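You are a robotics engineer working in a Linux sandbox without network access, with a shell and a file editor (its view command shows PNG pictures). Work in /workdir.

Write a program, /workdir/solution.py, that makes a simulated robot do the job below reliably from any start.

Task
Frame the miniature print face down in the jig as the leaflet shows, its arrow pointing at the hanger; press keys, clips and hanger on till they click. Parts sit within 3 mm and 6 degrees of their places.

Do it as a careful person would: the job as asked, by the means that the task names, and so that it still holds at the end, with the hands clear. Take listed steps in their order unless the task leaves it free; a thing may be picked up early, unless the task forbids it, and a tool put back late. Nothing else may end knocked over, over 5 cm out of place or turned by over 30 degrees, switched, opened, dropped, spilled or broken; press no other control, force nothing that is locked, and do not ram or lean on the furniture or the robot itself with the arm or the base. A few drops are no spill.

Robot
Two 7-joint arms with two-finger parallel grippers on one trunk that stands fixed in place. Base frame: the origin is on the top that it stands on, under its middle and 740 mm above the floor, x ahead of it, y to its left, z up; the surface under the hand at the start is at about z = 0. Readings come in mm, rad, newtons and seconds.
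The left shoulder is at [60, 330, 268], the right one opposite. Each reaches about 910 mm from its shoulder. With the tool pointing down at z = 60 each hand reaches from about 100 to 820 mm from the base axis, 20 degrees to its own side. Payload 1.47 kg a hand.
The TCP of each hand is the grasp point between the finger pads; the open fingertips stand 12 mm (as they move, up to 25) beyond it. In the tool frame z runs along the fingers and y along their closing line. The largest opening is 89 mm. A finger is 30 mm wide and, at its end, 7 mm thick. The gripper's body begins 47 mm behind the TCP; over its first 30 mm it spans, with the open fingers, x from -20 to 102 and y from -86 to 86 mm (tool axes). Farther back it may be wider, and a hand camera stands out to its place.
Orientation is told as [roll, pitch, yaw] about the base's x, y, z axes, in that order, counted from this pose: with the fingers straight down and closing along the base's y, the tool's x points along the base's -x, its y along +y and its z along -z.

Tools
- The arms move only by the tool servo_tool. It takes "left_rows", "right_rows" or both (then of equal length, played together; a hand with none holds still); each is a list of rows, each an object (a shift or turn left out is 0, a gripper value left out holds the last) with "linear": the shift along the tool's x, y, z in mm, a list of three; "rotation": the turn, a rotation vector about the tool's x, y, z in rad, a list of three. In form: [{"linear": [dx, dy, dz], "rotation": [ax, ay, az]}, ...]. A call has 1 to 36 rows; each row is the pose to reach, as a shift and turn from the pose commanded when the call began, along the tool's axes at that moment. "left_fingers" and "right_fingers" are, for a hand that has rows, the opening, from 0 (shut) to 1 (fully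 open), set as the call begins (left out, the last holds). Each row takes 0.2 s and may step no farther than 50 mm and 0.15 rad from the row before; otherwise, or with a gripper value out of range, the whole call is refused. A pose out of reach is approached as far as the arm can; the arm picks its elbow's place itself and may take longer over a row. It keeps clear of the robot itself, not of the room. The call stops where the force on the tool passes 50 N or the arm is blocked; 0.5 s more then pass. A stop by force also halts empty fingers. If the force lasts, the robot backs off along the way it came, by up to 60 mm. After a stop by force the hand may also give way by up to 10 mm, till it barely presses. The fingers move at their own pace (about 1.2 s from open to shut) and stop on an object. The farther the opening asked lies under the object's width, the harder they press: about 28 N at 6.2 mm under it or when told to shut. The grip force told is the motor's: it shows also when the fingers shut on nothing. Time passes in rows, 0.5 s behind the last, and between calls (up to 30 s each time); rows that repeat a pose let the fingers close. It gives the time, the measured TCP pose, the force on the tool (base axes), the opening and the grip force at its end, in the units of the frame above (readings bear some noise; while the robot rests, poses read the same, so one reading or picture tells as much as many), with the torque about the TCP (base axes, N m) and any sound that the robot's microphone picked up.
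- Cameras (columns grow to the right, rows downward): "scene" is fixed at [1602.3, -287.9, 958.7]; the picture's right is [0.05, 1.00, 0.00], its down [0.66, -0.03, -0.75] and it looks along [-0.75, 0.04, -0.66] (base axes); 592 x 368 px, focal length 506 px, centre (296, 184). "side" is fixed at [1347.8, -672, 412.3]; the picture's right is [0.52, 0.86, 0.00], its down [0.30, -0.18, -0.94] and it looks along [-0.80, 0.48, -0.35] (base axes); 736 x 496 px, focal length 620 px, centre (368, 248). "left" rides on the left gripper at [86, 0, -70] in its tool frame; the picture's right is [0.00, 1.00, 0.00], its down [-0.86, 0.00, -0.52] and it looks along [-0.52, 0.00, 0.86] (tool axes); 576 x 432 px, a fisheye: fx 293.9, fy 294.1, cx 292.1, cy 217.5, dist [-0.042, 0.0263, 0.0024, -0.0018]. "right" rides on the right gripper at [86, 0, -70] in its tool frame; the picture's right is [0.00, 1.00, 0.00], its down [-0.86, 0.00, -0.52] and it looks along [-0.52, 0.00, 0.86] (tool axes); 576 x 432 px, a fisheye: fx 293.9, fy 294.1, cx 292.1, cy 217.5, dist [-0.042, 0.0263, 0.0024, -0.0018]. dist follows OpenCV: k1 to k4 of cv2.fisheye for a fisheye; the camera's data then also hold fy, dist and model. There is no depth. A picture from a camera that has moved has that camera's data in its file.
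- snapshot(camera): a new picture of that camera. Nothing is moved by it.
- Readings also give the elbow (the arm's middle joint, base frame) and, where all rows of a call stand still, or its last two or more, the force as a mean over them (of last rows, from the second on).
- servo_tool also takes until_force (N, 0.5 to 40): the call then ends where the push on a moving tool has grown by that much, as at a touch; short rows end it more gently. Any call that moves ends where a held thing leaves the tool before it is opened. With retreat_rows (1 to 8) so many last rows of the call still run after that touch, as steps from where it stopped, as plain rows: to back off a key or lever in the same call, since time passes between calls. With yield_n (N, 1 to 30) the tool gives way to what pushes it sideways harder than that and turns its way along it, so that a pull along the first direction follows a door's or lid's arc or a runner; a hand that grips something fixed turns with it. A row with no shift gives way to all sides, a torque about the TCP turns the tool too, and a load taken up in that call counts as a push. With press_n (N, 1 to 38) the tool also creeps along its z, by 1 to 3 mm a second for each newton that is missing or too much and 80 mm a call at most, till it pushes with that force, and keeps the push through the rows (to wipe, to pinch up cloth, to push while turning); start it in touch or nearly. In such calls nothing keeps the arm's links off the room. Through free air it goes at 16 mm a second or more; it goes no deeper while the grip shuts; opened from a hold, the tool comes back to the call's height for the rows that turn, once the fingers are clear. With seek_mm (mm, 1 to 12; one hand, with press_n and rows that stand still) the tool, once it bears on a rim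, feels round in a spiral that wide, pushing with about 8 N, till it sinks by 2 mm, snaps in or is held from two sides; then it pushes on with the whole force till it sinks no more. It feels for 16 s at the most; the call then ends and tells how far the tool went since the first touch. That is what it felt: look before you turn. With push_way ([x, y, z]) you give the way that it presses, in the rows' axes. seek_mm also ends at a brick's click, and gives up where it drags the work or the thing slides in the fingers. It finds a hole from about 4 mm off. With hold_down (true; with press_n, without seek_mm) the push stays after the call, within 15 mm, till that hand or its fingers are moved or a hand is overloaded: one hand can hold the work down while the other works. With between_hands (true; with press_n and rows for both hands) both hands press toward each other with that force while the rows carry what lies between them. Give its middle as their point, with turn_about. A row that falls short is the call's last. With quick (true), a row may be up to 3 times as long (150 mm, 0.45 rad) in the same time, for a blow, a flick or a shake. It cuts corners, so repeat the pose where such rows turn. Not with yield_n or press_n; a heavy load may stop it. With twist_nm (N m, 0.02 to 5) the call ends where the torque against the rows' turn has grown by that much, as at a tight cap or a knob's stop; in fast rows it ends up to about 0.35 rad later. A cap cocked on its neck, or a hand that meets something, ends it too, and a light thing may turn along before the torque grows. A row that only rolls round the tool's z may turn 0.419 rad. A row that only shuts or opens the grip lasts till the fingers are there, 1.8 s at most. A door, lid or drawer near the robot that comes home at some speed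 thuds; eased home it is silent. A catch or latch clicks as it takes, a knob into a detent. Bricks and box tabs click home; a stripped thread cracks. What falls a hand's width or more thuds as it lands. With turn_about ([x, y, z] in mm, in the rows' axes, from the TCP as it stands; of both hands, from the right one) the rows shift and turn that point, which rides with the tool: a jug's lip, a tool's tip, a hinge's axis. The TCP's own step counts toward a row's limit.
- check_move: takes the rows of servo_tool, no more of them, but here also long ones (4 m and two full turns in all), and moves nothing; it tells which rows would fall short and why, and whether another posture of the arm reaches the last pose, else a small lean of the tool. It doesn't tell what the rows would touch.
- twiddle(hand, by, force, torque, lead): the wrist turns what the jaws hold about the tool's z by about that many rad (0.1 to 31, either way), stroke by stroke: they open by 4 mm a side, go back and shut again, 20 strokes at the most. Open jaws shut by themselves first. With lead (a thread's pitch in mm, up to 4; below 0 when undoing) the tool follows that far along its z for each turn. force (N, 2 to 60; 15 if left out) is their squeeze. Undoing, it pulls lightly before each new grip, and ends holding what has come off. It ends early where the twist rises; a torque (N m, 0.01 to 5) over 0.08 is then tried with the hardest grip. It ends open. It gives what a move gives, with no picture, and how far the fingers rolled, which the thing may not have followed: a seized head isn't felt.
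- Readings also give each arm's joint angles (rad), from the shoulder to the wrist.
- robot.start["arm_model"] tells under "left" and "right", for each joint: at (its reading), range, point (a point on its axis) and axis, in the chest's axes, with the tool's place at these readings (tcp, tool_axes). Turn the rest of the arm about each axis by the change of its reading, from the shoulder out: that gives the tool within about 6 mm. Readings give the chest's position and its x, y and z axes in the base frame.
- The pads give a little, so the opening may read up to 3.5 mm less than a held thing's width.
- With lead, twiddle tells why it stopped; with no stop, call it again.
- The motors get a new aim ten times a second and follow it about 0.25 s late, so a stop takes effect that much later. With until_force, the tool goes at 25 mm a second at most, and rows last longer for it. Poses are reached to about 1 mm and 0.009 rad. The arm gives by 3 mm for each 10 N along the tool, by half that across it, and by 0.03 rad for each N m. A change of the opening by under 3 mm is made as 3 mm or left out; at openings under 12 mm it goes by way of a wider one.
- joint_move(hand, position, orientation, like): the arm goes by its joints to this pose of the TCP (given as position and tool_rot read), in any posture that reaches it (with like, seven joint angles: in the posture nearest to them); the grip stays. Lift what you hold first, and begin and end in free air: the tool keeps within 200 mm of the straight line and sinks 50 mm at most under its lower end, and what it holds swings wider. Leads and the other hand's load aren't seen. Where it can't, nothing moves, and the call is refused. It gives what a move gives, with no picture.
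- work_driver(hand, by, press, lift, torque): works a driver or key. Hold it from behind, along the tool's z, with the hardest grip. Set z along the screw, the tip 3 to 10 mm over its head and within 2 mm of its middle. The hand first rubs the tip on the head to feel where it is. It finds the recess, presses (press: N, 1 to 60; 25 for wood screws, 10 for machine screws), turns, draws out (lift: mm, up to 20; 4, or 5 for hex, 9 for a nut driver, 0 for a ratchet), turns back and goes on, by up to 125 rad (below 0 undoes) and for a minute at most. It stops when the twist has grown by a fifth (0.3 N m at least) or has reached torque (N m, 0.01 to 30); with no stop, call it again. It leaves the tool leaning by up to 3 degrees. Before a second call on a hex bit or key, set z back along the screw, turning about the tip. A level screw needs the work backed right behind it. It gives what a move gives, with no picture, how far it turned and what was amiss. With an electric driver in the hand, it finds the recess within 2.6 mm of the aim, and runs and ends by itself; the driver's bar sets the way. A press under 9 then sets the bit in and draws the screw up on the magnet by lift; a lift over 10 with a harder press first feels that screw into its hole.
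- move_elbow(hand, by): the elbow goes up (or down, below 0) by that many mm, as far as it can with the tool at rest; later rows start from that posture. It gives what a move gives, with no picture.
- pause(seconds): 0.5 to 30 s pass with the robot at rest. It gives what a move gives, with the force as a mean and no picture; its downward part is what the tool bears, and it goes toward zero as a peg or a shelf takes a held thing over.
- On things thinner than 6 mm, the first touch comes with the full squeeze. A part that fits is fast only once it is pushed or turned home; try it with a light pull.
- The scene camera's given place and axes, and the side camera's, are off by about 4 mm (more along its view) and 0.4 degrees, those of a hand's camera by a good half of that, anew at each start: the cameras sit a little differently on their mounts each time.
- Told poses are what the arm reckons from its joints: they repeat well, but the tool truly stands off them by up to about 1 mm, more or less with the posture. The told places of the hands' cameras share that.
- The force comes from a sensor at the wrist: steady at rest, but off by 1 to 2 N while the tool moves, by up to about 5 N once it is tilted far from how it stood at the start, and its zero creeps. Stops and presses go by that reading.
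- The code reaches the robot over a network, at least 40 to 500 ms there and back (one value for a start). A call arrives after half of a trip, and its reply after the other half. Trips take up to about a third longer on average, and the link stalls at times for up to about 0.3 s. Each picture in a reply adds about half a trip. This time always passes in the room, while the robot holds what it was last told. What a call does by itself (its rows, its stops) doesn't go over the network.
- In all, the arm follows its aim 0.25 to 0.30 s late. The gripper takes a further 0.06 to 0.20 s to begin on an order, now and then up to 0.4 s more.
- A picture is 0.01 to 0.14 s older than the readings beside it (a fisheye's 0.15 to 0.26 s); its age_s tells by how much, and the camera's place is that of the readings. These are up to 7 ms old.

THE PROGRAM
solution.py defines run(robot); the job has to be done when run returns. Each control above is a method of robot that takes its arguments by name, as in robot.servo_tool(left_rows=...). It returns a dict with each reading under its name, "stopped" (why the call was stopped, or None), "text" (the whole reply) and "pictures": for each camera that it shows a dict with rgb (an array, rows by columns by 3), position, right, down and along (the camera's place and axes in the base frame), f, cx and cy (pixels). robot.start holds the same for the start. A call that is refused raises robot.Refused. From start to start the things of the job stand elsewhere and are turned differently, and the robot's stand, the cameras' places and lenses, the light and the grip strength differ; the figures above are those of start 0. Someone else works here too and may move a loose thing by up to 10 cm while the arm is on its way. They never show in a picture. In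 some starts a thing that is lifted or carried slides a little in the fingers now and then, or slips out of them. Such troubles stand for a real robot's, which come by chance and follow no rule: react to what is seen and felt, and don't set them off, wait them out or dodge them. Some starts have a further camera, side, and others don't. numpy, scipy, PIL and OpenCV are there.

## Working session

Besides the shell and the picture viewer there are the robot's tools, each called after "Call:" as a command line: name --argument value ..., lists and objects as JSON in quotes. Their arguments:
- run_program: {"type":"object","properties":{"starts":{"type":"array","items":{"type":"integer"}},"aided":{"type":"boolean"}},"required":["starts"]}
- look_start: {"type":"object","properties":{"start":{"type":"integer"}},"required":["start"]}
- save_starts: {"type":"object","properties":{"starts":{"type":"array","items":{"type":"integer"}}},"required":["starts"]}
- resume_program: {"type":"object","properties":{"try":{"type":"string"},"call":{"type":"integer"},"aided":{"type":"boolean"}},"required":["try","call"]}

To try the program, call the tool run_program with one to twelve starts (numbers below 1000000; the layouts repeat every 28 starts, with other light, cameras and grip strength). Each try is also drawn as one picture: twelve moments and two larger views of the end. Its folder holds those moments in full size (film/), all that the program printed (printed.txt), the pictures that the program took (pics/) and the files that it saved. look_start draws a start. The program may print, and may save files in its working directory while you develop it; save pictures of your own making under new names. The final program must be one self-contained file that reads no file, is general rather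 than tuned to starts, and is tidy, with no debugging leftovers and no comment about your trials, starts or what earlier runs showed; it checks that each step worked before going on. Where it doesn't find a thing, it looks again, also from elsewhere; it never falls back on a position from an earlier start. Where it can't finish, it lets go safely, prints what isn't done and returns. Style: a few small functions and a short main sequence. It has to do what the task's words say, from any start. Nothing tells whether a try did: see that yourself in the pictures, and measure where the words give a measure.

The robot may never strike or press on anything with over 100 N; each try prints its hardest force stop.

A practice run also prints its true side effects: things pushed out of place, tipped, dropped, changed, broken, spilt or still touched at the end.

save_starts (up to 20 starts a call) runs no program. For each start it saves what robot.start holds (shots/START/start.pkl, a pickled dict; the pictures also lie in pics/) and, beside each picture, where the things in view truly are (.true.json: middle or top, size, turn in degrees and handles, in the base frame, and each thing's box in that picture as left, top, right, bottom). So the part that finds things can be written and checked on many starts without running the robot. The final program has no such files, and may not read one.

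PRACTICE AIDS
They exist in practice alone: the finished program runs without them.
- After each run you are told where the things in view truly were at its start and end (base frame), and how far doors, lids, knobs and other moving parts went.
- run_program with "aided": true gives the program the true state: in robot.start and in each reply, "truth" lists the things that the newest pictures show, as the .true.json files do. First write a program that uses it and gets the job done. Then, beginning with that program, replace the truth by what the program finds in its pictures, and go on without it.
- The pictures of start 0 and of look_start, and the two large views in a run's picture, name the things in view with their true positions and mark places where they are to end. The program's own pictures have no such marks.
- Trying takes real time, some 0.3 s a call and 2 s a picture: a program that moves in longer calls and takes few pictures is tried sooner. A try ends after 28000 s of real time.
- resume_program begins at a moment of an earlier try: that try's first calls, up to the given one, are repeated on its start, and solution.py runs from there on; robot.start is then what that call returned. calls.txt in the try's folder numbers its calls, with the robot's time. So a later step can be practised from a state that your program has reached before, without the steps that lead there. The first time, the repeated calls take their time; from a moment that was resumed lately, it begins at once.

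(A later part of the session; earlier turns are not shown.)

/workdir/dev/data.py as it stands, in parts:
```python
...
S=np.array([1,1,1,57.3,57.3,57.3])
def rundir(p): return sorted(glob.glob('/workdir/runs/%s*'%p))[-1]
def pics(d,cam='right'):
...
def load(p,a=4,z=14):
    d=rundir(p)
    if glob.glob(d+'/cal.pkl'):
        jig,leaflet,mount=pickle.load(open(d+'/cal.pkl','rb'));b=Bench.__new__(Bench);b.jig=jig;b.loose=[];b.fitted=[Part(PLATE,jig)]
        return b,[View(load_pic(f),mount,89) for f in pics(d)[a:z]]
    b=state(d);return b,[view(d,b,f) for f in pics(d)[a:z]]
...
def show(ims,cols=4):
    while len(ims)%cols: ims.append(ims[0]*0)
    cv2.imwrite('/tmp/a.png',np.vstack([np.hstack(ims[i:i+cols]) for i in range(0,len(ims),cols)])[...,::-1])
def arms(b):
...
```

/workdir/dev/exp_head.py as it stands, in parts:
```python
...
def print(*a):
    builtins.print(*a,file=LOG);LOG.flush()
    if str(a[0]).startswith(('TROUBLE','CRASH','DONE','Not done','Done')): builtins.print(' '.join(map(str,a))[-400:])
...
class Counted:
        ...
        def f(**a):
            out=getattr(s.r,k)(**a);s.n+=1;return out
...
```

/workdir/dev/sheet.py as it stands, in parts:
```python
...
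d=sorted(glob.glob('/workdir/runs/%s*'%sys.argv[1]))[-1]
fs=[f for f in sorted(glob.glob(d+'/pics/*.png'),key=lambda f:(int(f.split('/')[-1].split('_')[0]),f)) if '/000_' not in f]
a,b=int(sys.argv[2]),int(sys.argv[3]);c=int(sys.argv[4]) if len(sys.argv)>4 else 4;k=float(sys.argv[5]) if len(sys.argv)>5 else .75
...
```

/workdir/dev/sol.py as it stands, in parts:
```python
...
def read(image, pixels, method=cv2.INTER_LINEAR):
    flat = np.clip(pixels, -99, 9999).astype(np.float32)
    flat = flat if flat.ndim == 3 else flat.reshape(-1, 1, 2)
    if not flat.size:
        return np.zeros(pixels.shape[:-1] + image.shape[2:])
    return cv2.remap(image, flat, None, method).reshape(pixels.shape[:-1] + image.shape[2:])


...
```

Call:
run_program --starts '[0,1,3,4,5,6,8,9,10,11,12,14]'

```text
start 0: the program ran to its end; ended at 990 s after 685 calls; force stops 0; side effects: none; picture: runs/024_start0/film.png
truly, at the start (base frame, mm): short frame rail middle [723.0, -551.0, 21.0], turned 32.0 degrees; long frame rail middle [737.0, -387.0, 21.0], turned 135.0 degrees; short frame rail middle [229.0, -56.0, 21.0], turned 86.0 degrees; long frame rail middle [537.0, -100.0, 21.0], turned -137.0 degrees; clear pane middle [580.0, -424.0, 18.0], turned 135.0 degrees; window mat middle [647.0, -491.0, 18.0], turned 135.0 degrees; miniature print middle [368.0, -212.0, 18.0], turned 135.0 degrees; backing board middle [361.0, -148.0, 24.0], turned -12.0 degrees; butterfly key middle [588.0, -131.0, 16.0], turned 119.0 degrees; butterfly key middle [828.0, -474.0, 16.0], turned -94.0 degrees; butterfly key middle [701.0, -193.0, 16.0], turned -72.0 degrees; butterfly key middle [507.0, 1.0, 16.0], turned 148.0 degrees; brass clip middle [783.0, -315.0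, 15.0], turned -110.0 degrees; brass clip middle [893.0, -426.0, 15.0], turned -105.0 degrees; brass clip middle [333.0, 40.0, 15.0], turned 127.0 degrees; brass clip middle [435.0, 22.0, 15.0], turned 108.0 degrees
truly, at the end (base frame, mm): short frame rail middle [582.0, -209.0, 35.0], turned 135.0 degrees; long frame rail middle [559.0, -290.0, 35.0], turned 45.0 degrees; short frame rail middle [478.0, -313.0, 35.0], turned -45.0 degrees; long frame rail middle [501.0, -233.0, 35.0], turned -135.0 degrees; clear pane middle [531.0, -261.0, 28.0], turned -45.0 degrees; window mat middle [530.0, -261.0, 30.0], turned -45.0 degrees; miniature print middle [529.0, -262.0, 32.0], turned -45.0 degrees; backing board middle [529.0, -261.0, 39.0], turned 135.0 degrees; butterfly key middle [614.0, -238.0, 34.0], turned 45.0 degrees; butterfly key middle [446.0, -284.0, 34.0], turned -135.0 degrees; butterfly key middle [507.0, -345.0, 34.0], turned 135.0 degrees; butterfly key middle [553.0, -177.0, 34.0], turned -45.0 degrees; brass clip middle [577.0, -214.0, 47.0], turned 135.0 degrees; brass clip middle [483.0, -308.0, 47.0], turned -46.0 degrees; brass clip middle [555.0, -285.0, 47.0], turned 45.0 degrees; brass clip middle [506.0, -237.0, 47.0], turned -135.0 degrees
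TROUBLE print: no print is in sight and free 324
TROUBLE clip: no clear way for the right arm 546
DONE 17

start 1: the program ran to its end; ended at 683 s after 353 calls; force stops 0; side effects: framing pane is still touched; picture: runs/024_start1/film.png
truly, at the start (base frame, mm): short frame rail middle [718.0, -537.0, 21.0], turned 45.0 degrees; long frame rail middle [737.0, -387.0, 21.0], turned 135.0 degrees; short frame rail middle [225.0, -65.0, 21.0], turned -49.0 degrees; long frame rail middle [339.0, -10.0, 21.0], turned 133.0 degrees; clear pane middle [580.0, -424.0, 18.0], turned 135.0 degrees; window mat middle [647.0, -491.0, 18.0], turned 135.0 degrees; miniature print middle [368.0, -212.0, 20.0], turned 135.0 degrees; backing board middle [322.0, -162.0, 21.0], turned 35.0 degrees; butterfly key middle [684.0, -207.0, 16.0], turned 35.0 degrees; butterfly key middle [659.0, -155.0, 16.0], turned 66.0 degrees; butterfly key middle [550.0, -49.0, 16.0], turned 97.0 degrees; butterfly key middle [462.0, -54.0, 16.0], turned 61.0 degrees; brass clip middle [743.0, -325.0, 15.0], turned 176.0 degrees; brass clip middle [826.0, -355.0, 15.0], turned -58.0 degrees; brass clip middle [381.0, 23.0, 15.0], turned -1.0 degrees; brass clip middle [602.0, -113.0, 15.0], turned 97.0 degrees
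truly, at the end (base frame, mm): short frame rail middle [479.0, -313.0, 35.0], turned -45.0 degrees; long frame rail middle [501.0, -233.0, 35.0], turned -135.0 degrees; short frame rail middle [582.0, -210.0, 35.0], turned 135.0 degrees; long frame rail middle [560.0, -290.0, 35.0], turned 45.0 degrees; clear pane middle [574.0, -418.0, 18.0], turned 133.0 degrees; window mat middle [647.0, -491.0, 18.0], turned 135.0 degrees; miniature print middle [367.0, -211.0, 19.0], turned 135.0 degrees; backing board middle [322.0, -162.0, 21.0], turned 35.0 degrees; butterfly key middle [554.0, -178.0, 34.0], turned -46.0 degrees; butterfly key middle [446.0, -285.0, 34.0], turned 45.0 degrees; butterfly key middle [615.0, -238.0, 34.0], turned 45.0 degrees; butterfly key middle [508.0, -345.0, 34.0], turned -47.0 degrees; brass clip middle [743.0, -325.0, 15.0], turned 176.0 degrees; brass clip middle [826.0, -355.0, 15.0], turned -58.0 degrees; brass clip middle [381.0, 23.0, 15.0], turned -1.0 degrees; brass clip middle [602.0, -113.0, 15.0], turned 97.0 degrees
TROUBLE pane: the pane is not in the fingers 266
TROUBLE pane: the pane is not in the fingers 309
TROUBLE pane: the pane is not in the fingers 352
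DONE 8

start 3: the program ran to its end; ended at 1201 s after 660 calls; force stops 0; side effects: none; picture: runs/024_start3/film.png
truly, at the start (base frame, mm): short frame rail middle [763.0, -536.0, 21.0], turned -66.0 degrees; long frame rail middle [737.0, -387.0, 21.0], turned 135.0 degrees; short frame rail middle [216.0, -62.0, 21.0], turned 62.0 degrees; long frame rail middle [405.0, -55.0, 21.0], turned 135.0 degrees; clear pane middle [580.0, -424.0, 18.0], turned 135.0 degrees; window mat middle [647.0, -491.0, 18.0], turned 135.0 degrees; miniature print middle [368.0, -212.0, 18.0], turned 135.0 degrees; backing board middle [327.0, -167.0, 24.0], turned -162.0 degrees; butterfly key middle [683.0, -566.0, 16.0], turned 84.0 degrees; butterfly key middle [876.0, -437.0, 16.0], turned 97.0 degrees; butterfly key middle [460.0, 2.0, 16.0], turned 19.0 degrees; butterfly key middle [670.0, -181.0, 16.0], turned -9.0 degrees; brass clip middle [693.0, -407.0, 15.0], turned -178.0 degrees; brass clip middle [799.0, -342.0, 15.0], turned -84.0 degrees; brass clip middle [392.0, -111.0, 15.0], turned -89.0 degrees; brass clip middle [440.0, 80.0, 15.0], turned -137.0 degrees
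truly, at the end (base frame, mm): short frame rail middle [478.0, -313.0, 35.0], turned -45.0 degrees; long frame rail middle [560.0, -290.0, 35.0], turned 45.0 degrees; short frame rail middle [582.0, -209.0, 35.0], turned 135.0 degrees; long frame rail middle [501.0, -233.0, 35.0], turned -135.0 degrees; clear pane middle [531.0, -261.0, 28.0], turned -45.0 degrees; window mat middle [529.0, -262.0, 30.0], turned -45.0 degrees; miniature print middle [530.0, -261.0, 32.0], turned -45.0 degrees; backing board middle [529.0, -261.0, 39.0], turned 135.0 degrees; butterfly key middle [615.0, -238.0, 34.0], turned 45.0 degrees; butterfly key middle [446.0, -284.0, 34.0], turned 45.0 degrees; butterfly key middle [554.0, -177.0, 34.0], turned -45.0 degrees; butterfly key middle [507.0, -345.0, 34.0], turned -45.0 degrees; brass clip middle [506.0, -238.0, 47.0], turned -136.0 degrees; brass clip middle [483.0, -308.0, 47.0], turned -45.0 degrees; brass clip middle [578.0, -214.0, 47.0], turned 136.0 degrees; brass clip middle [555.0, -285.0, 47.0], turned 45.0 degrees
TROUBLE clip: the clip is not in the fingers 530
DONE 17

start 4: the program ran to its end; ended at 1251 s after 813 calls; force stops 0; side effects: none; picture: runs/024_start4/film.png
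truly, at the start (base frame, mm): short frame rail middle [719.0, -571.0, 21.0], turned -14.0 degrees; long frame rail middle [737.0, -387.0, 21.0], turned 135.0 degrees; short frame rail middle [239.0, -97.0, 21.0], turned -135.0 degrees; long frame rail middle [320.0, 13.0, 21.0], turned -43.0 degrees; clear pane middle [580.0, -424.0, 18.0], turned 135.0 degrees; window mat middle [647.0, -491.0, 18.0], turned 135.0 degrees; miniature print middle [368.0, -212.0, 18.0], turned 135.0 degrees; backing board middle [342.0, -148.0, 23.0], turned 69.0 degrees; butterfly key middle [815.0, -309.0, 16.0], turned -124.0 degrees; butterfly key middle [803.0, -503.0, 16.0], turned 111.0 degrees; butterfly key middle [582.0, -73.0, 16.0], turned 175.0 degrees; butterfly key middle [602.0, -139.0, 16.0], turned -9.0 degrees; brass clip middle [851.0, -343.0, 15.0], turned -1.0 degrees; brass clip middle [635.0, -310.0, 15.0], turned 137.0 degrees; brass clip middle [491.0, -146.0, 15.0], turned 161.0 degrees; brass clip middle [465.0, -34.0, 15.0], turned 110.0 degrees
truly, at the end (base frame, mm): short frame rail middle [479.0, -313.0, 35.0], turned -45.0 degrees; long frame rail middle [501.0, -233.0, 35.0], turned -135.0 degrees; short frame rail middle [581.0, -210.0, 35.0], turned 135.0 degrees; long frame rail middle [559.0, -291.0, 35.0], turned 45.0 degrees; clear pane middle [530.0, -262.0, 28.0], turned -45.0 degrees; window mat middle [530.0, -262.0, 30.0], turned -45.0 degrees; miniature print middle [530.0, -262.0, 32.0], turned -45.0 degrees; backing board middle [530.0, -262.0, 39.0], turned 135.0 degrees; butterfly key middle [614.0, -239.0, 34.0], turned -135.0 degrees; butterfly key middle [446.0, -285.0, 34.0], turned 45.0 degrees; butterfly key middle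 [553.0, -178.0, 34.0], turned 134.0 degrees; butterfly key middle [507.0, -345.0, 34.0], turned 134.0 degrees; brass clip middle [576.0, -215.0, 47.0], turned 135.0 degrees; brass clip middle [506.0, -238.0, 47.0], turned -135.0 degrees; brass clip middle [554.0, -286.0, 47.0], turned 45.0 degrees; brass clip middle [560.0, -258.0, 45.0], turned -142.0 degrees
TROUBLE key: the key is not where it was 194
TROUBLE clip: the right arm was stopped on its way 535
TROUBLE clip: the clip doesn't go into its place 593
TROUBLE clip: no clip is in sight and free 740
TROUBLE clip: no clip is in sight and free 776
TROUBLE clip: no clip is in sight and free 812
DONE 15

start 5: the program ran to its end; ended at 1180 s after 683 calls; force stops 0; side effects: none; picture: runs/024_start5/film.png
truly, at the start (base frame, mm): short frame rail middle [744.0, -571.0, 21.0], turned 161.0 degrees; long frame rail middle [737.0, -387.0, 21.0], turned 135.0 degrees; short frame rail middle [243.0, -104.0, 21.0], turned 32.0 degrees; long frame rail middle [405.0, -55.0, 21.0], turned 135.0 degrees; clear pane middle [580.0, -424.0, 18.0], turned 135.0 degrees; window mat middle [647.0, -491.0, 18.0], turned 135.0 degrees; miniature print middle [368.0, -212.0, 18.0], turned 135.0 degrees; backing board middle [318.0, -167.0, 23.0], turned -11.0 degrees; butterfly key middle [530.0, -106.0, 16.0], turned 143.0 degrees; butterfly key middle [742.0, -331.0, 16.0], turned 53.0 degrees; butterfly key middle [646.0, -122.0, 16.0], turned 162.0 degrees; butterfly key middle [664.0, -203.0, 16.0], turned -159.0 degrees; brass clip middle [679.0, -157.0, 15.0], turned 20.0 degrees; brass clip middle [795.0, -317.0, 15.0], turned 112.0 degrees; brass clip middle [471.0, -30.0, 15.0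], turned 12.0 degrees; brass clip middle [437.0, 8.0, 15.0], turned -127.0 degrees
truly, at the end (base frame, mm): short frame rail middle [478.0, -313.0, 35.0], turned -45.0 degrees; long frame rail middle [502.0, -233.0, 35.0], turned -135.0 degrees; short frame rail middle [582.0, -210.0, 35.0], turned 135.0 degrees; long frame rail middle [560.0, -290.0, 35.0], turned 45.0 degrees; clear pane middle [530.0, -261.0, 28.0], turned -45.0 degrees; window mat middle [529.0, -261.0, 30.0], turned -45.0 degrees; miniature print middle [529.0, -261.0, 32.0], turned -45.0 degrees; backing board middle [529.0, -262.0, 39.0], turned 135.0 degrees; butterfly key middle [507.0, -345.0, 34.0], turned -45.0 degrees; butterfly key middle [446.0, -284.0, 34.0], turned 45.0 degrees; butterfly key middle [554.0, -177.0, 34.0], turned -45.0 degrees; butterfly key middle [615.0, -238.0, 34.0], turned -135.0 degrees; brass clip middle [577.0, -214.0, 47.0], turned 136.0 degrees; brass clip middle [483.0, -308.0, 47.0], turned -46.0 degrees; brass clip middle [506.0, -237.0, 47.0], turned -135.0 degrees; brass clip middle [555.0, -285.0, 47.0], turned 45.0 degrees
TROUBLE short rail: the fingers met something beside the short rail 142
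DONE 17

start 6: the program ran to its end; ended at 1099 s after 582 calls; force stops 0; side effects: none; picture: runs/024_start6/film.png
truly, at the start (base frame, mm): short frame rail middle [689.0, -537.0, 21.0], turned -132.0 degrees; long frame rail middle [715.0, -397.0, 21.0], turned 119.0 degrees; short frame rail middle [255.0, -21.0, 21.0], turned 125.0 degrees; long frame rail middle [405.0, -55.0, 21.0], turned 135.0 degrees; clear pane middle [580.0, -424.0, 18.0], turned 135.0 degrees; window mat middle [647.0, -491.0, 18.0], turned 135.0 degrees; miniature print middle [368.0, -212.0, 18.0], turned 135.0 degrees; backing board middle [381.0, -187.0, 25.0], turned 132.0 degrees; butterfly key middle [694.0, -281.0, 16.0], turned -62.0 degrees; butterfly key middle [595.0, -109.0, 16.0], turned 151.0 degrees; butterfly key middle [499.0, -20.0, 16.0], turned -47.0 degrees; butterfly key middle [217.0, -81.0, 16.0], turned 117.0 degrees; brass clip middle [749.0, -568.0, 15.0], turned -108.0 degrees; brass clip middle [879.0, -382.0, 15.0], turned 48.0 degrees; brass clip middle [464.0, 4.0, 15.0], turned 135.0 degrees; brass clip middle [332.0, 47.0, 15.0], turned 129.0 degrees
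truly, at the end (base frame, mm): short frame rail middle [478.0, -313.0, 35.0], turned -45.0 degrees; long frame rail middle [502.0, -232.0, 35.0], turned -135.0 degrees; short frame rail middle [582.0, -210.0, 35.0], turned 135.0 degrees; long frame rail middle [560.0, -290.0, 35.0], turned 45.0 degrees; clear pane middle [530.0, -261.0, 28.0], turned -45.0 degrees; window mat middle [529.0, -261.0, 30.0], turned -45.0 degrees; miniature print middle [530.0, -262.0, 32.0], turned -45.0 degrees; backing board middle [529.0, -261.0, 39.0], turned 135.0 degrees; butterfly key middle [615.0, -238.0, 34.0], turned -133.0 degrees; butterfly key middle [554.0, -177.0, 34.0], turned -47.0 degrees; butterfly key middle [507.0, -345.0, 34.0], turned 135.0 degrees; butterfly key middle [446.0, -284.0, 34.0], turned 45.0 degrees; brass clip middle [578.0, -214.0, 47.0], turned 135.0 degrees; brass clip middle [483.0, -308.0, 47.0], turned -46.0 degrees; brass clip middle [506.0, -237.0, 47.0], turned -134.0 degrees; brass clip middle [555.0, -285.0, 47.0], turned 45.0 degrees
DONE 17

start 8: the program ran to its end; ended at 951 s after 599 calls; force stops 0; side effects: none; picture: runs/024_start8/film.png
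truly, at the start (base frame, mm): short frame rail middle [749.0, -546.0, 21.0], turned 110.0 degrees; long frame rail middle [857.0, -447.0, 21.0], turned -159.0 degrees; short frame rail middle [229.0, -62.0, 21.0], turned 94.0 degrees; long frame rail middle [405.0, -55.0, 21.0], turned 135.0 degrees; clear pane middle [580.0, -424.0, 18.0], turned 135.0 degrees; window mat middle [647.0, -491.0, 18.0], turned 135.0 degrees; miniature print middle [368.0, -212.0, 18.0], turned 135.0 degrees; backing board middle [389.0, 111.0, 21.0], turned 131.0 degrees; butterfly key middle [648.0, -189.0, 16.0], turned -22.0 degrees; butterfly key middle [691.0, -167.0, 16.0], turned -7.0 degrees; butterfly key middle [594.0, -133.0, 16.0], turned 118.0 degrees; butterfly key middle [474.0, -39.0, 16.0], turned 68.0 degrees; brass clip middle [686.0, -297.0, 15.0], turned 133.0 degrees; brass clip middle [809.0, -366.0, 15.0], turned 154.0 degrees; brass clip middle [384.0, -103.0, 15.0], turned -160.0 degrees; brass clip middle [290.0, 7.0, 15.0], turned 61.0 degrees
truly, at the end (base frame, mm): short frame rail middle [478.0, -313.0, 35.0], turned -45.0 degrees; long frame rail middle [502.0, -233.0, 35.0], turned -135.0 degrees; short frame rail middle [582.0, -210.0, 35.0], turned 135.0 degrees; long frame rail middle [560.0, -290.0, 35.0], turned 45.0 degrees; clear pane middle [531.0, -261.0, 28.0], turned -45.0 degrees; window mat middle [530.0, -262.0, 30.0], turned -45.0 degrees; miniature print middle [530.0, -262.0, 32.0], turned -45.0 degrees; backing board middle [530.0, -262.0, 39.0], turned 135.0 degrees; butterfly key middle [615.0, -238.0, 34.0], turned -136.0 degrees; butterfly key middle [554.0, -178.0, 34.0], turned -45.0 degrees; butterfly key middle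 [446.0, -284.0, 34.0], turned 45.0 degrees; butterfly key middle [507.0, -345.0, 34.0], turned -46.0 degrees; brass clip middle [578.0, -215.0, 47.0], turned 135.0 degrees; brass clip middle [483.0, -308.0, 47.0], turned -45.0 degrees; brass clip middle [507.0, -237.0, 47.0], turned -133.0 degrees; brass clip middle [554.0, -286.0, 47.0], turned 53.0 degrees
TROUBLE hanger: no hanger is in sight and free 529
DONE 17

start 9: the program ran to its end; ended at 1022 s after 686 calls; force stops 0; side effects: framing back is still touched; picture: runs/024_start9/film.png
truly, at the start (base frame, mm): short frame rail middle [698.0, -557.0, 21.0], turned -135.0 degrees; long frame rail middle [763.0, -306.0, 21.0], turned -135.0 degrees; short frame rail middle [224.0, -65.0, 21.0], turned -163.0 degrees; long frame rail middle [405.0, -55.0, 21.0], turned 135.0 degrees; clear pane middle [580.0, -424.0, 18.0], turned 135.0 degrees; window mat middle [647.0, -491.0, 18.0], turned 135.0 degrees; miniature print middle [368.0, -212.0, 18.0], turned 135.0 degrees; backing board middle [381.0, -167.0, 25.0], turned -161.0 degrees; butterfly key middle [840.0, -473.0, 16.0], turned -131.0 degrees; butterfly key middle [818.0, -388.0, 16.0], turned -131.0 degrees; butterfly key middle [623.0, -157.0, 16.0], turned -160.0 degrees; butterfly key middle [267.0, -147.0, 16.0], turned 149.0 degrees; brass clip middle [690.0, -222.0, 15.0], turned -67.0 degrees; brass clip middle [684.0, -274.0, 15.0], turned -154.0 degrees; brass clip middle [501.0, -134.0, 15.0], turned 88.0 degrees; brass clip middle [480.0, -53.0, 15.0], turned 131.0 degrees
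truly, at the end (base frame, mm): short frame rail middle [478.0, -313.0, 35.0], turned -45.0 degrees; long frame rail middle [501.0, -233.0, 35.0], turned -135.0 degrees; short frame rail middle [583.0, -210.0, 35.0], turned 135.0 degrees; long frame rail middle [559.0, -290.0, 35.0], turned 45.0 degrees; clear pane middle [531.0, -261.0, 28.0], turned -45.0 degrees; window mat middle [531.0, -261.0, 30.0], turned -45.0 degrees; miniature print middle [530.0, -262.0, 32.0], turned -45.0 degrees; backing board middle [551.0, -91.0, 15.0], turned 61.0 degrees; butterfly key middle [446.0, -284.0, 34.0], turned -135.0 degrees; butterfly key middle [507.0, -345.0, 34.0], turned 133.0 degrees; butterfly key middle [554.0, -178.0, 34.0], turned 135.0 degrees; butterfly key middle [615.0, -239.0, 34.0], turned 45.0 degrees; brass clip middle [690.0, -222.0, 15.0], turned -67.0 degrees; brass clip middle [684.0, -274.0, 15.0], turned -154.0 degrees; brass clip middle [501.0, -134.0, 15.0], turned 88.0 degrees; brass clip middle [480.0, -53.0, 15.0], turned 131.0 degrees
TROUBLE print: the print is not in the frame 461
TROUBLE print: no print is in sight and free 593
TROUBLE print: the backing is not in the fingers 685
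DONE 10

start 10: the program ran to its end; ended at 790 s after 533 calls; force stops 0; side effects: none; picture: runs/024_start10/film.png
truly, at the start (base frame, mm): short frame rail middle [663.0, -592.0, 21.0], turned -135.0 degrees; long frame rail middle [719.0, -463.0, 21.0], turned 129.0 degrees; short frame rail middle [203.0, -133.0, 21.0], turned -135.0 degrees; long frame rail middle [534.0, -124.0, 21.0], turned -43.0 degrees; clear pane middle [545.0, -459.0, 18.0], turned 135.0 degrees; window mat middle [612.0, -527.0, 18.0], turned 135.0 degrees; miniature print middle [332.0, -247.0, 18.0], turned 135.0 degrees; backing board middle [361.0, -56.0, 15.0], turned 127.0 degrees; butterfly key middle [438.0, -196.0, 16.0], turned -42.0 degrees; butterfly key middle [662.0, -213.0, 16.0], turned -149.0 degrees; butterfly key middle [678.0, -258.0, 16.0], turned 26.0 degrees; butterfly key middle [290.0, 11.0, 16.0], turned -21.0 degrees; brass clip middle [877.0, -428.0, 15.0], turned -53.0 degrees; brass clip middle [700.0, -315.0, 15.0], turned 134.0 degrees; brass clip middle [369.0, -155.0, 15.0], turned -158.0 degrees; brass clip middle [435.0, -131.0, 15.0], turned -179.0 degrees
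truly, at the end (base frame, mm): short frame rail middle [547.0, -245.0, 35.0], turned 135.0 degrees; long frame rail middle [466.0, -268.0, 35.0], turned -135.0 degrees; short frame rail middle [443.0, -349.0, 35.0], turned -45.0 degrees; long frame rail middle [524.0, -326.0, 35.0], turned 45.0 degrees; clear pane middle [495.0, -297.0, 28.0], turned -45.0 degrees; window mat middle [495.0, -296.0, 30.0], turned -45.0 degrees; miniature print middle [494.0, -297.0, 32.0], turned -45.0 degrees; backing board middle [494.0, -297.0, 39.0], turned 135.0 degrees; butterfly key middle [518.0, -213.0, 34.0], turned 135.0 degrees; butterfly key middle [472.0, -381.0, 34.0], turned 135.0 degrees; butterfly key middle [579.0, -274.0, 34.0], turned 46.0 degrees; butterfly key middle [411.0, -320.0, 34.0], turned -135.0 degrees; brass clip middle [448.0, -344.0, 47.0], turned -45.0 degrees; brass clip middle [542.0, -250.0, 47.0], turned 136.0 degrees; brass clip middle [471.0, -273.0, 47.0], turned -135.0 degrees; brass clip middle [519.0, -321.0, 47.0], turned 45.0 degrees
DONE 17

start 11: the program ran to its end; ended at 428 s after 240 calls; force stops 0; side effects: framing leaflet is still touched; picture: runs/024_start11/film.png
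truly, at the start (base frame, mm): short frame rail middle [751.0, -561.0, 21.0], turned 131.0 degrees; long frame rail middle [737.0, -387.0, 21.0], turned 135.0 degrees; short frame rail middle [239.0, -97.0, 21.0], turned -135.0 degrees; long frame rail middle [371.0, -28.0, 21.0], turned -39.0 degrees; clear pane middle [580.0, -424.0, 18.0], turned 135.0 degrees; window mat middle [647.0, -491.0, 18.0], turned 135.0 degrees; miniature print middle [368.0, -212.0, 20.0], turned 135.0 degrees; backing board middle [340.0, -185.0, 23.0], turned 31.0 degrees; butterfly key middle [667.0, -213.0, 16.0], turned -139.0 degrees; butterfly key middle [658.0, -298.0, 16.0], turned -11.0 degrees; butterfly key middle [613.0, -114.0, 16.0], turned 6.0 degrees; butterfly key middle [288.0, -23.0, 16.0], turned 103.0 degrees; brass clip middle [618.0, -338.0, 15.0], turned 89.0 degrees; brass clip middle [715.0, -246.0, 15.0], turned 5.0 degrees; brass clip middle [515.0, -38.0, 15.0], turned -102.0 degrees; brass clip middle [483.0, 7.0, 15.0], turned 16.0 degrees
truly, at the end (base frame, mm): short frame rail middle [751.0, -561.0, 21.0], turned 131.0 degrees; long frame rail middle [502.0, -233.0, 35.0], turned -135.0 degrees; short frame rail middle [582.0, -209.0, 35.0], turned 135.0 degrees; long frame rail middle [560.0, -290.0, 35.0], turned 45.0 degrees; clear pane middle [580.0, -424.0, 18.0], turned 135.0 degrees; window mat middle [647.0, -491.0, 18.0], turned 135.0 degrees; miniature print middle [368.0, -212.0, 20.0], turned 135.0 degrees; backing board middle [340.0, -184.0, 22.0], turned 31.0 degrees; butterfly key middle [667.0, -213.0, 16.0], turned -139.0 degrees; butterfly key middle [658.0, -298.0, 16.0], turned -11.0 degrees; butterfly key middle [613.0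, -114.0, 16.0], turned 6.0 degrees; butterfly key middle [288.0, -23.0, 16.0], turned 103.0 degrees; brass clip middle [618.0, -338.0, 15.0], turned 89.0 degrees; brass clip middle [715.0, -246.0, 15.0], turned 5.0 degrees; brass clip middle [515.0, -38.0, 15.0], turned -102.0 degrees; brass clip middle [483.0, 7.0, 15.0], turned 16.0 degrees
TROUBLE short rail: the fingers met something beside the short rail 155
TROUBLE short rail: the fingers met something beside the short rail 197
TROUBLE short rail: the fingers met something beside the short rail 239
DONE 3

start 12: the program ran to its end; ended at 1008 s after 645 calls; force stops 0; side effects: none; picture: runs/024_start12/film.png
truly, at the start (base frame, mm): short frame rail middle [739.0, -507.0, 21.0], turned -77.0 degrees; long frame rail middle [702.0, -352.0, 21.0], turned 135.0 degrees; short frame rail middle [216.0, -49.0, 21.0], turned -1.0 degrees; long frame rail middle [369.0, -19.0, 21.0], turned 135.0 degrees; clear pane middle [545.0, -389.0, 18.0], turned 135.0 degrees; window mat middle [612.0, -456.0, 18.0], turned 135.0 degrees; miniature print middle [332.0, -177.0, 18.0], turned 135.0 degrees; backing board middle [315.0, -105.0, 20.0], turned -56.0 degrees; butterfly key middle [712.0, -239.0, 16.0], turned 8.0 degrees; butterfly key middle [861.0, -343.0, 16.0], turned -144.0 degrees; butterfly key middle [434.0, 10.0, 16.0], turned -130.0 degrees; butterfly key middle [590.0, -113.0, 16.0], turned -174.0 degrees; brass clip middle [755.0, -312.0, 15.0], turned 25.0 degrees; brass clip middle [616.0, -336.0, 15.0], turned -169.0 degrees; brass clip middle [650.0, -170.0, 15.0], turned 151.0 degrees; brass clip middle [417.0, 56.0, 15.0], turned -179.0 degrees
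truly, at the end (base frame, mm): short frame rail middle [443.0, -278.0, 35.0], turned -45.0 degrees; long frame rail middle [524.0, -255.0, 35.0], turned 45.0 degrees; short frame rail middle [547.0, -174.0, 35.0], turned 135.0 degrees; long frame rail middle [466.0, -197.0, 35.0], turned -135.0 degrees; clear pane middle [496.0, -226.0, 28.0], turned -45.0 degrees; window mat middle [494.0, -226.0, 30.0], turned -45.0 degrees; miniature print middle [494.0, -227.0, 32.0], turned -45.0 degrees; backing board middle [494.0, -226.0, 39.0], turned 135.0 degrees; butterfly key middle [518.0, -142.0, 34.0], turned -44.0 degrees; butterfly key middle [411.0, -249.0, 34.0], turned -135.0 degrees; butterfly key middle [472.0, -310.0, 34.0], turned 132.0 degrees; butterfly key middle [579.0, -204.0, 34.0], turned -136.0 degrees; brass clip middle [448.0, -273.0, 47.0], turned -45.0 degrees; brass clip middle [471.0, -202.0, 47.0], turned -131.0 degrees; brass clip middle [542.0, -179.0, 47.0], turned 136.0 degrees; brass clip middle [519.0, -250.0, 47.0], turned 44.0 degrees
TROUBLE backing: the fingers met something beside the backing 369
TROUBLE clip: the clip is not in the fingers 435
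DONE 17

start 14: the program ran to its end; ended at 1034 s after 661 calls; force stops 0; side effects: none; picture: runs/024_start14/film.png
truly, at the start (base frame, mm): short frame rail middle [698.0, -557.0, 21.0], turned -135.0 degrees; long frame rail middle [737.0, -387.0, 21.0], turned 135.0 degrees; short frame rail middle [239.0, -97.0, 21.0], turned -135.0 degrees; long frame rail middle [405.0, -55.0, 21.0], turned 135.0 degrees; clear pane middle [580.0, -424.0, 18.0], turned 135.0 degrees; window mat middle [647.0, -491.0, 18.0], turned 135.0 degrees; miniature print middle [368.0, -212.0, 18.0], turned 135.0 degrees; backing board middle [344.0, -214.0, 25.0], turned -132.0 degrees; butterfly key middle [877.0, -394.0, 16.0], turned 124.0 degrees; butterfly key middle [770.0, -499.0, 16.0], turned -160.0 degrees; butterfly key middle [526.0, -126.0, 16.0], turned -131.0 degrees; butterfly key middle [480.0, -150.0, 16.0], turned -39.0 degrees; brass clip middle [707.0, -270.0, 15.0], turned -89.0 degrees; brass clip middle [746.0, -305.0, 15.0], turned -108.0 degrees; brass clip middle [513.0, -70.0, 15.0], turned 82.0 degrees; brass clip middle [577.0, -88.0, 15.0], turned -131.0 degrees
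truly, at the end (base frame, mm): short frame rail middle [478.0, -313.0, 35.0], turned -45.0 degrees; long frame rail middle [501.0, -233.0, 35.0], turned -135.0 degrees; short frame rail middle [582.0, -209.0, 35.0], turned 135.0 degrees; long frame rail middle [559.0, -290.0, 35.0], turned 45.0 degrees; clear pane middle [531.0, -261.0, 28.0], turned -45.0 degrees; window mat middle [529.0, -261.0, 30.0], turned -45.0 degrees; miniature print middle [530.0, -262.0, 32.0], turned -45.0 degrees; backing board middle [529.0, -261.0, 39.0], turned 135.0 degrees; butterfly key middle [446.0, -284.0, 34.0], turned 45.0 degrees; butterfly key middle [614.0, -238.0, 34.0], turned -135.0 degrees; butterfly key middle [507.0, -345.0, 34.0], turned 133.0 degrees; butterfly key middle [553.0, -177.0, 34.0], turned 135.0 degrees; brass clip middle [577.0, -214.0, 47.0], turned 136.0 degrees; brass clip middle [483.0, -308.0, 47.0], turned -45.0 degrees; brass clip middle [555.0, -285.0, 47.0], turned 45.0 degrees; brass clip middle [506.0, -237.0, 47.0], turned -133.0 degrees
TROUBLE key: the key is not in the fingers 156
DONE 17
```

```bash
cd /workdir
cat > dev/looks.py <<'E'
import sys,glob,cv2,pickle,numpy as np
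# usage: looks.py run k1,k2,... [cols] [scale]   (k as in log.txt)
d=sorted(glob.glob('/workdir/runs/%s'%sys.argv[1]))[-1]
def look_files(d):
    L=pickle.load(open(d+'/looks.pkl','rb'))
    fs=[f for f in sorted(glob.glob(d+'/pics/*.png'),key=lambda f:(int(f.split('/')[-1].split('_')[0]),f)) if '/000_' not in f]
    return fs[len(fs)-len(L):],L
fs,L=look_files(d)
ks=[int(k) for k in sys.argv[2].split(',')];c=int(sys.argv[3]) if len(sys.argv)>3 else 3;s=float(sys.argv[4]) if len(sys.argv)>4 else .85
ims=[]
for k in ks:
    im=cv2.resize(cv2.imread(fs[k]),None,fx=s,fy=s,interpolation=cv2.INTER_AREA if s<1 else cv2.INTER_CUBIC);cv2.putText(im,'#%d'%k,(3,14),0,.5,(0,0,255),2);ims.append(im)
while len(ims)%c: ims.append(ims[0]*0)
cv2.imwrite('/tmp/a.png',np.vstack([np.hstack(ims[i:i+c]) for i in range(0,len(ims),c)]));print(len(fs),len(L))
E
sed -n '/STEP 8/,$p' runs/024_start1/log.txt | cut -c1-200 | grep -v '^   #' ; grep -n -B2 -A2 TROUBLE runs/024_start1/log.txt | grep '#' | tr '\n' ' '
```

```text
STEP 8 pane call 259
  pick pane support 0.73 [ 0.49 -0.93 -0.08  0.  ] cost 0.0 tilt 0.0 width 55 twist -0.005
  grip 52.8 0.0 [ 0.25 -0.62  0.08] twist -0.003
TROUBLE pane: the pane is not in the fingers 266
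survey backi:0.56 mat:0.72 print:0.30 pane:0.41 hange:0.58 clip:0.55 clip:0.52 clip:0.50 clip:0.44 block:0.68 block:0.52
  pick pane support 0.80 [-0.9  -0.02 -0.09 -0.  ] cost 0.0 tilt 0.0 width 55 twist -0.037
  grip 52.8 0.4 [-0.37 -0.43  0.09] twist -0.04
TROUBLE pane: the pane is not in the fingers 309
survey backi:0.66 mat:0.74 print:0.31 pane:0.53 hange:0.70 clip:0.58 clip:0.57 clip:0.52 clip:0.42 block:0.60 block:0.55
  pick pane support 0.84 [ 0.34  0.07  0.04 -0.  ] cost 0.0 tilt 0.0 width 55 twist -0.023
  grip 52.8 0.9 [0.87 0.32 1.76] twist -0.028
TROUBLE pane: the pane is not in the fingers 352
DONE 8
155-   #53 156-   #54 171-   #65 172-   #66 187-   #77 
```

```bash
cd /workdir; python3 dev/looks.py 024_start1 53,54,65,66,77,78 3 0.9
```

```text
Traceback (most recent call last):
  File "/workdir/dev/looks.py", line 12, in <module>
    im=cv2.resize(cv2.imread(fs[k]),None,fx=s,fy=s,interpolation=cv2.INTER_AREA if s<1 else cv2.INTER_CUBIC);cv2.putText(im,'#%d'%k,(3,14),0,.5,(0,0,255),2);ims.append(im)
                             ~~^^^
IndexError: list index out of range
```

View /tmp/a.png

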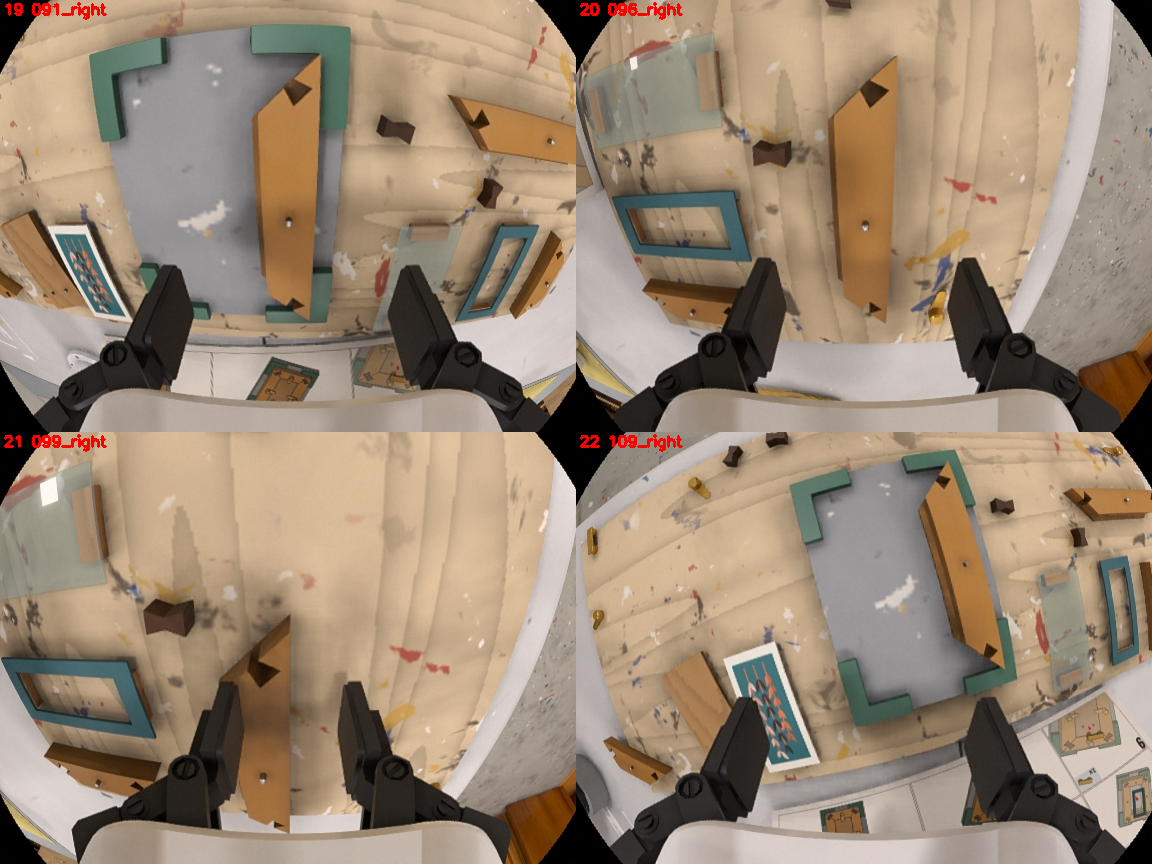

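```bash
cd /workdir; python3 dev/looks.py 024_start1 52,53,64,65,76,77 3 0.9
```

```text
78 78
```

View /tmp/a.png

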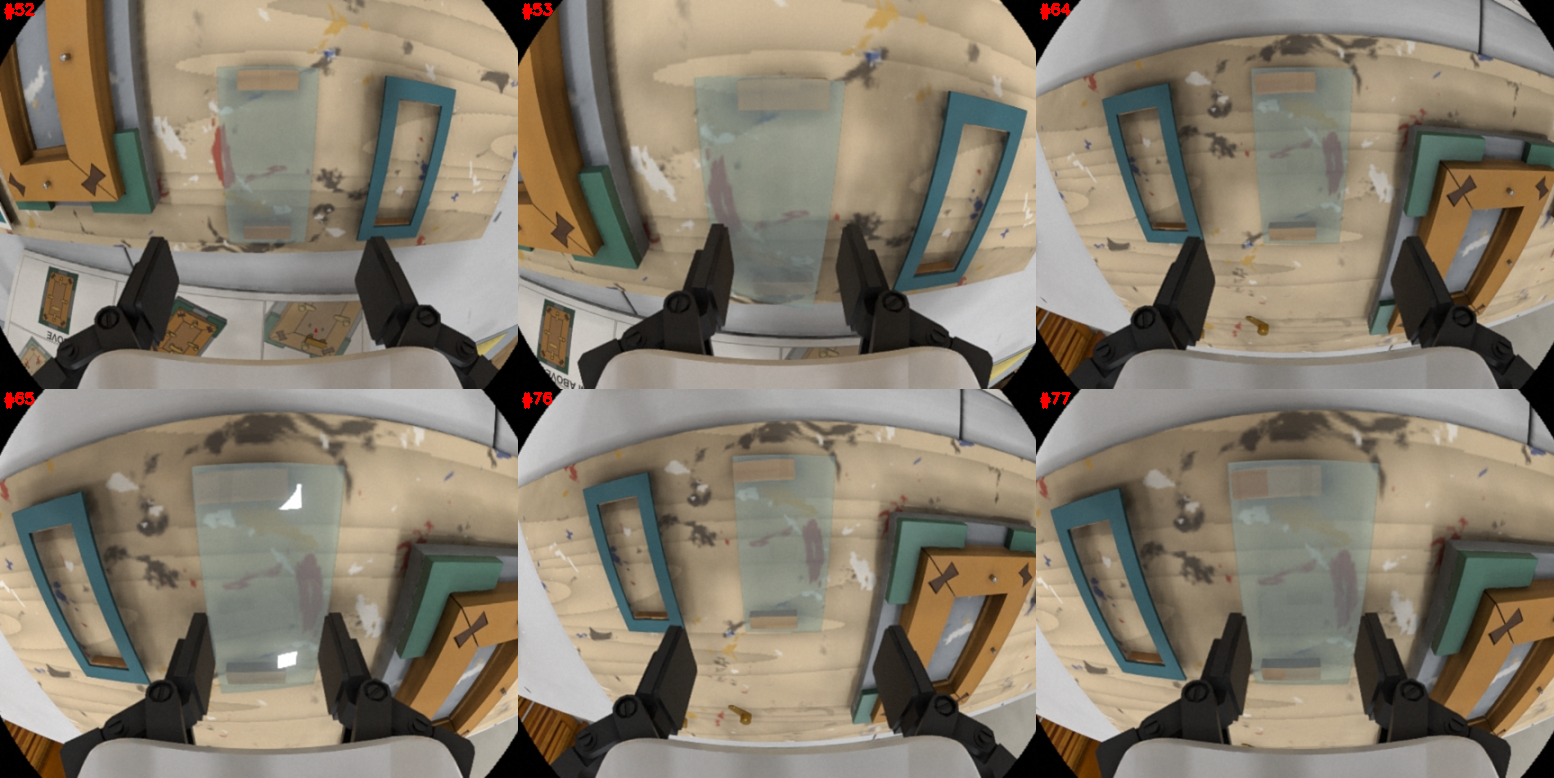

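```bash
cd /workdir; python3 - <<'E'
import re,glob,numpy as np
for d in sorted(glob.glob('runs/024*'),key=lambda d:int(d.split('start')[1])):
    L=open(d+'/log.txt').read().split('\n');k=None
    rail=[float(l.split()[3]) for l in L if l.startswith('  lower') and len(l.split('[')[0].split())==4 and float(l.split()[3])<2]
    low=[float(l.split()[1]) for l in L if l.startswith('  lower') and len(l.split('[')[0].split())==2]
    pr=[float(l.split()[1]) for l in L if l.startswith('  probe')]
    pd=[float(l.split(']')[1]) for l in L if l.startswith('  put down')]
    g=[]
    for i,l in enumerate(L):
        if l.startswith('  pick') and l.split()[1] in('pane','mat','print','backing'):
            x=[m for m in L[i+1:i+4] if m.startswith('  grip')]
            if x: g.append('%s %s/%s dz%s'%(l.split()[1][:3],*x[0].split()[1:3],x[0].split(']')[0].split()[-1]))
    print(d[9:],'rail',np.round(rail,1),'sheet',np.round(low,1),'probe',np.round(pr,1),'put',np.round(pd,1));print('      ',' | '.join(g))
E
```

```text
start0 rail [ 0.4 -0.2  0.1  0.1] sheet [-0.1 -0.2 -0.3 -0.1] probe [-0.5 -0.5 -0.2 -0.2] put [ 1.  -0.4  0. ]
       pan 54.7/17.6 dz0.03 | mat 54.7/17.9 dz0.29 | bac 54.7/26.6 dz0.01 | pri 54.7/18.2 dz0. | bac 54.7/27.2 dz0.1
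start1 rail [ 0.6 -0.3  0.1  0.3] sheet [] probe [] put []
       pan 52.8/0.0 dz0.08 | pan 52.8/0.4 dz0.09 | pan 52.8/0.9 dz1.76
start3 rail [ 0.5 -0.1  0.5  0. ] sheet [0.2 0.4 0.4 0.3] probe [0.3 0.5 0.7 0.2] put [ 0.6  1.5  0.1 -0.6]
       pan 54.7/18.7 dz0.21 | mat 54.7/17.6 dz0.31 | bac 54.7/27.0 dz-0.03 | pri 54.7/17.4 dz0.2 | bac 54.7/26.8 dz0.06
start4 rail [0.5 0.  0.4 0.4] sheet [0.  0.  0.7 0. ] probe [-0.1 -0.  -0.3 -0.3] put [ 0.5  0.   1.1 -0.3 -0.3  0.8]
       pan 54.8/18.3 dz0.06 | mat 54.8/17.5 dz0.29 | bac 54.8/21.9 dz0.17 | pri 54.8/17.8 dz0.1 | bac 54.8/21.7 dz-0.12
start5 rail [ 0.3  0.2  0.3 -0.3] sheet [0.7 0.8 0.6 0.7] probe [ 0.1 -0.   0.  -0. ] put [ 0.5  0.7 -0.2  0.3  0.6]
       pan 54.9/17.9 dz-0.01 | mat 54.9/18.2 dz0.05 | bac 54.9/24.3 dz-0.11 | pri 54.9/17.6 dz-0.1 | bac 54.9/24.6 dz-0.12
start6 rail [ 0.1 -0.2  0.4 -0.1] sheet [ 0.  -0.1 -0.2  0.1] probe [-0.4 -0.2 -0.4 -0.8] put [-0.2 -0.7  0.6]
       pan 54.7/17.9 dz0.28 | mat 54.7/17.4 dz0.35 | bac 54.7/16.4 dz0.34 | pri 54.7/17.5 dz-0.2 | bac 54.7/16.8 dz0.34
start8 rail [ 0.2 -0.3  0.1  0.4] sheet [-0.2 -0.4 -0.2 -0.1] probe [-0.4 -0.3 -0.6 -0.9] put [0.1 0.2 0.2]
       pan 54.8/18.0 dz-0.22 | mat 54.8/18.5 dz0.26 | pri 54.8/17.4 dz0. | bac 55.2/21.6 dz-0.3
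start9 rail [ 0.4 -0.1 -0.1 -0.2] sheet [-0.5 -0.6 -0.6] probe [-1.  -0.8 -1.2] put [ 0.  -0.2 -0.2  0.1 -0.4 -0.8 -0.4]
       pan 54.7/17.9 dz-0.04 | mat 54.7/17.6 dz0.57 | bac 54.7/17.1 dz0.48 | pri 54.7/17.7 dz-0.1 | bac 54.7/16.3 dz-0.11 | bac 54.7/16.6 dz0.06 | bac 54.7/16.8 dz0.03 | bac 48.4/1.1 dz3.34
start10 rail [ 0.4 -0.2  0.2  0.2] sheet [-0.2 -0.1  0.  -0.2] probe [-0.1 -0.1 -0.3 -0.4] put [0.]
       pan 54.8/18.2 dz-0.35 | mat 54.8/18.2 dz0.23 | pri 54.8/18.2 dz0.7 | bac 54.8/16.6 dz0.36
start11 rail [ 0.6 -0.1  0.6] sheet [] probe [] put [0.3]
       
start12 rail [ 0.5  0.2  0.  -0.1] sheet [0.3 0.1 0.3 0.2] probe [-0.4 -0.1 -0.2 -0.1] put [-0.9 -0.5]
       pan 54.7/18.4 dz0.36 | mat 55.1/17.8 dz0.36 | pri 54.7/17.7 dz0.1 | bac 54.7/21.4 dz0.32
start14 rail [ 0.  -0.3  0.5 -0.8] sheet [0.2 0.1 0.2 0.3] probe [-0.4 -0.2 -0.5 -0.7] put [-0.3  0.8 -0.7]
       pan 54.8/18.3 dz-0.1 | mat 54.8/18.5 dz0.1 | bac 54.8/21.7 dz0.08 | pri 54.8/18.0 dz0.1 | bac 54.8/22.0 dz0.2
```

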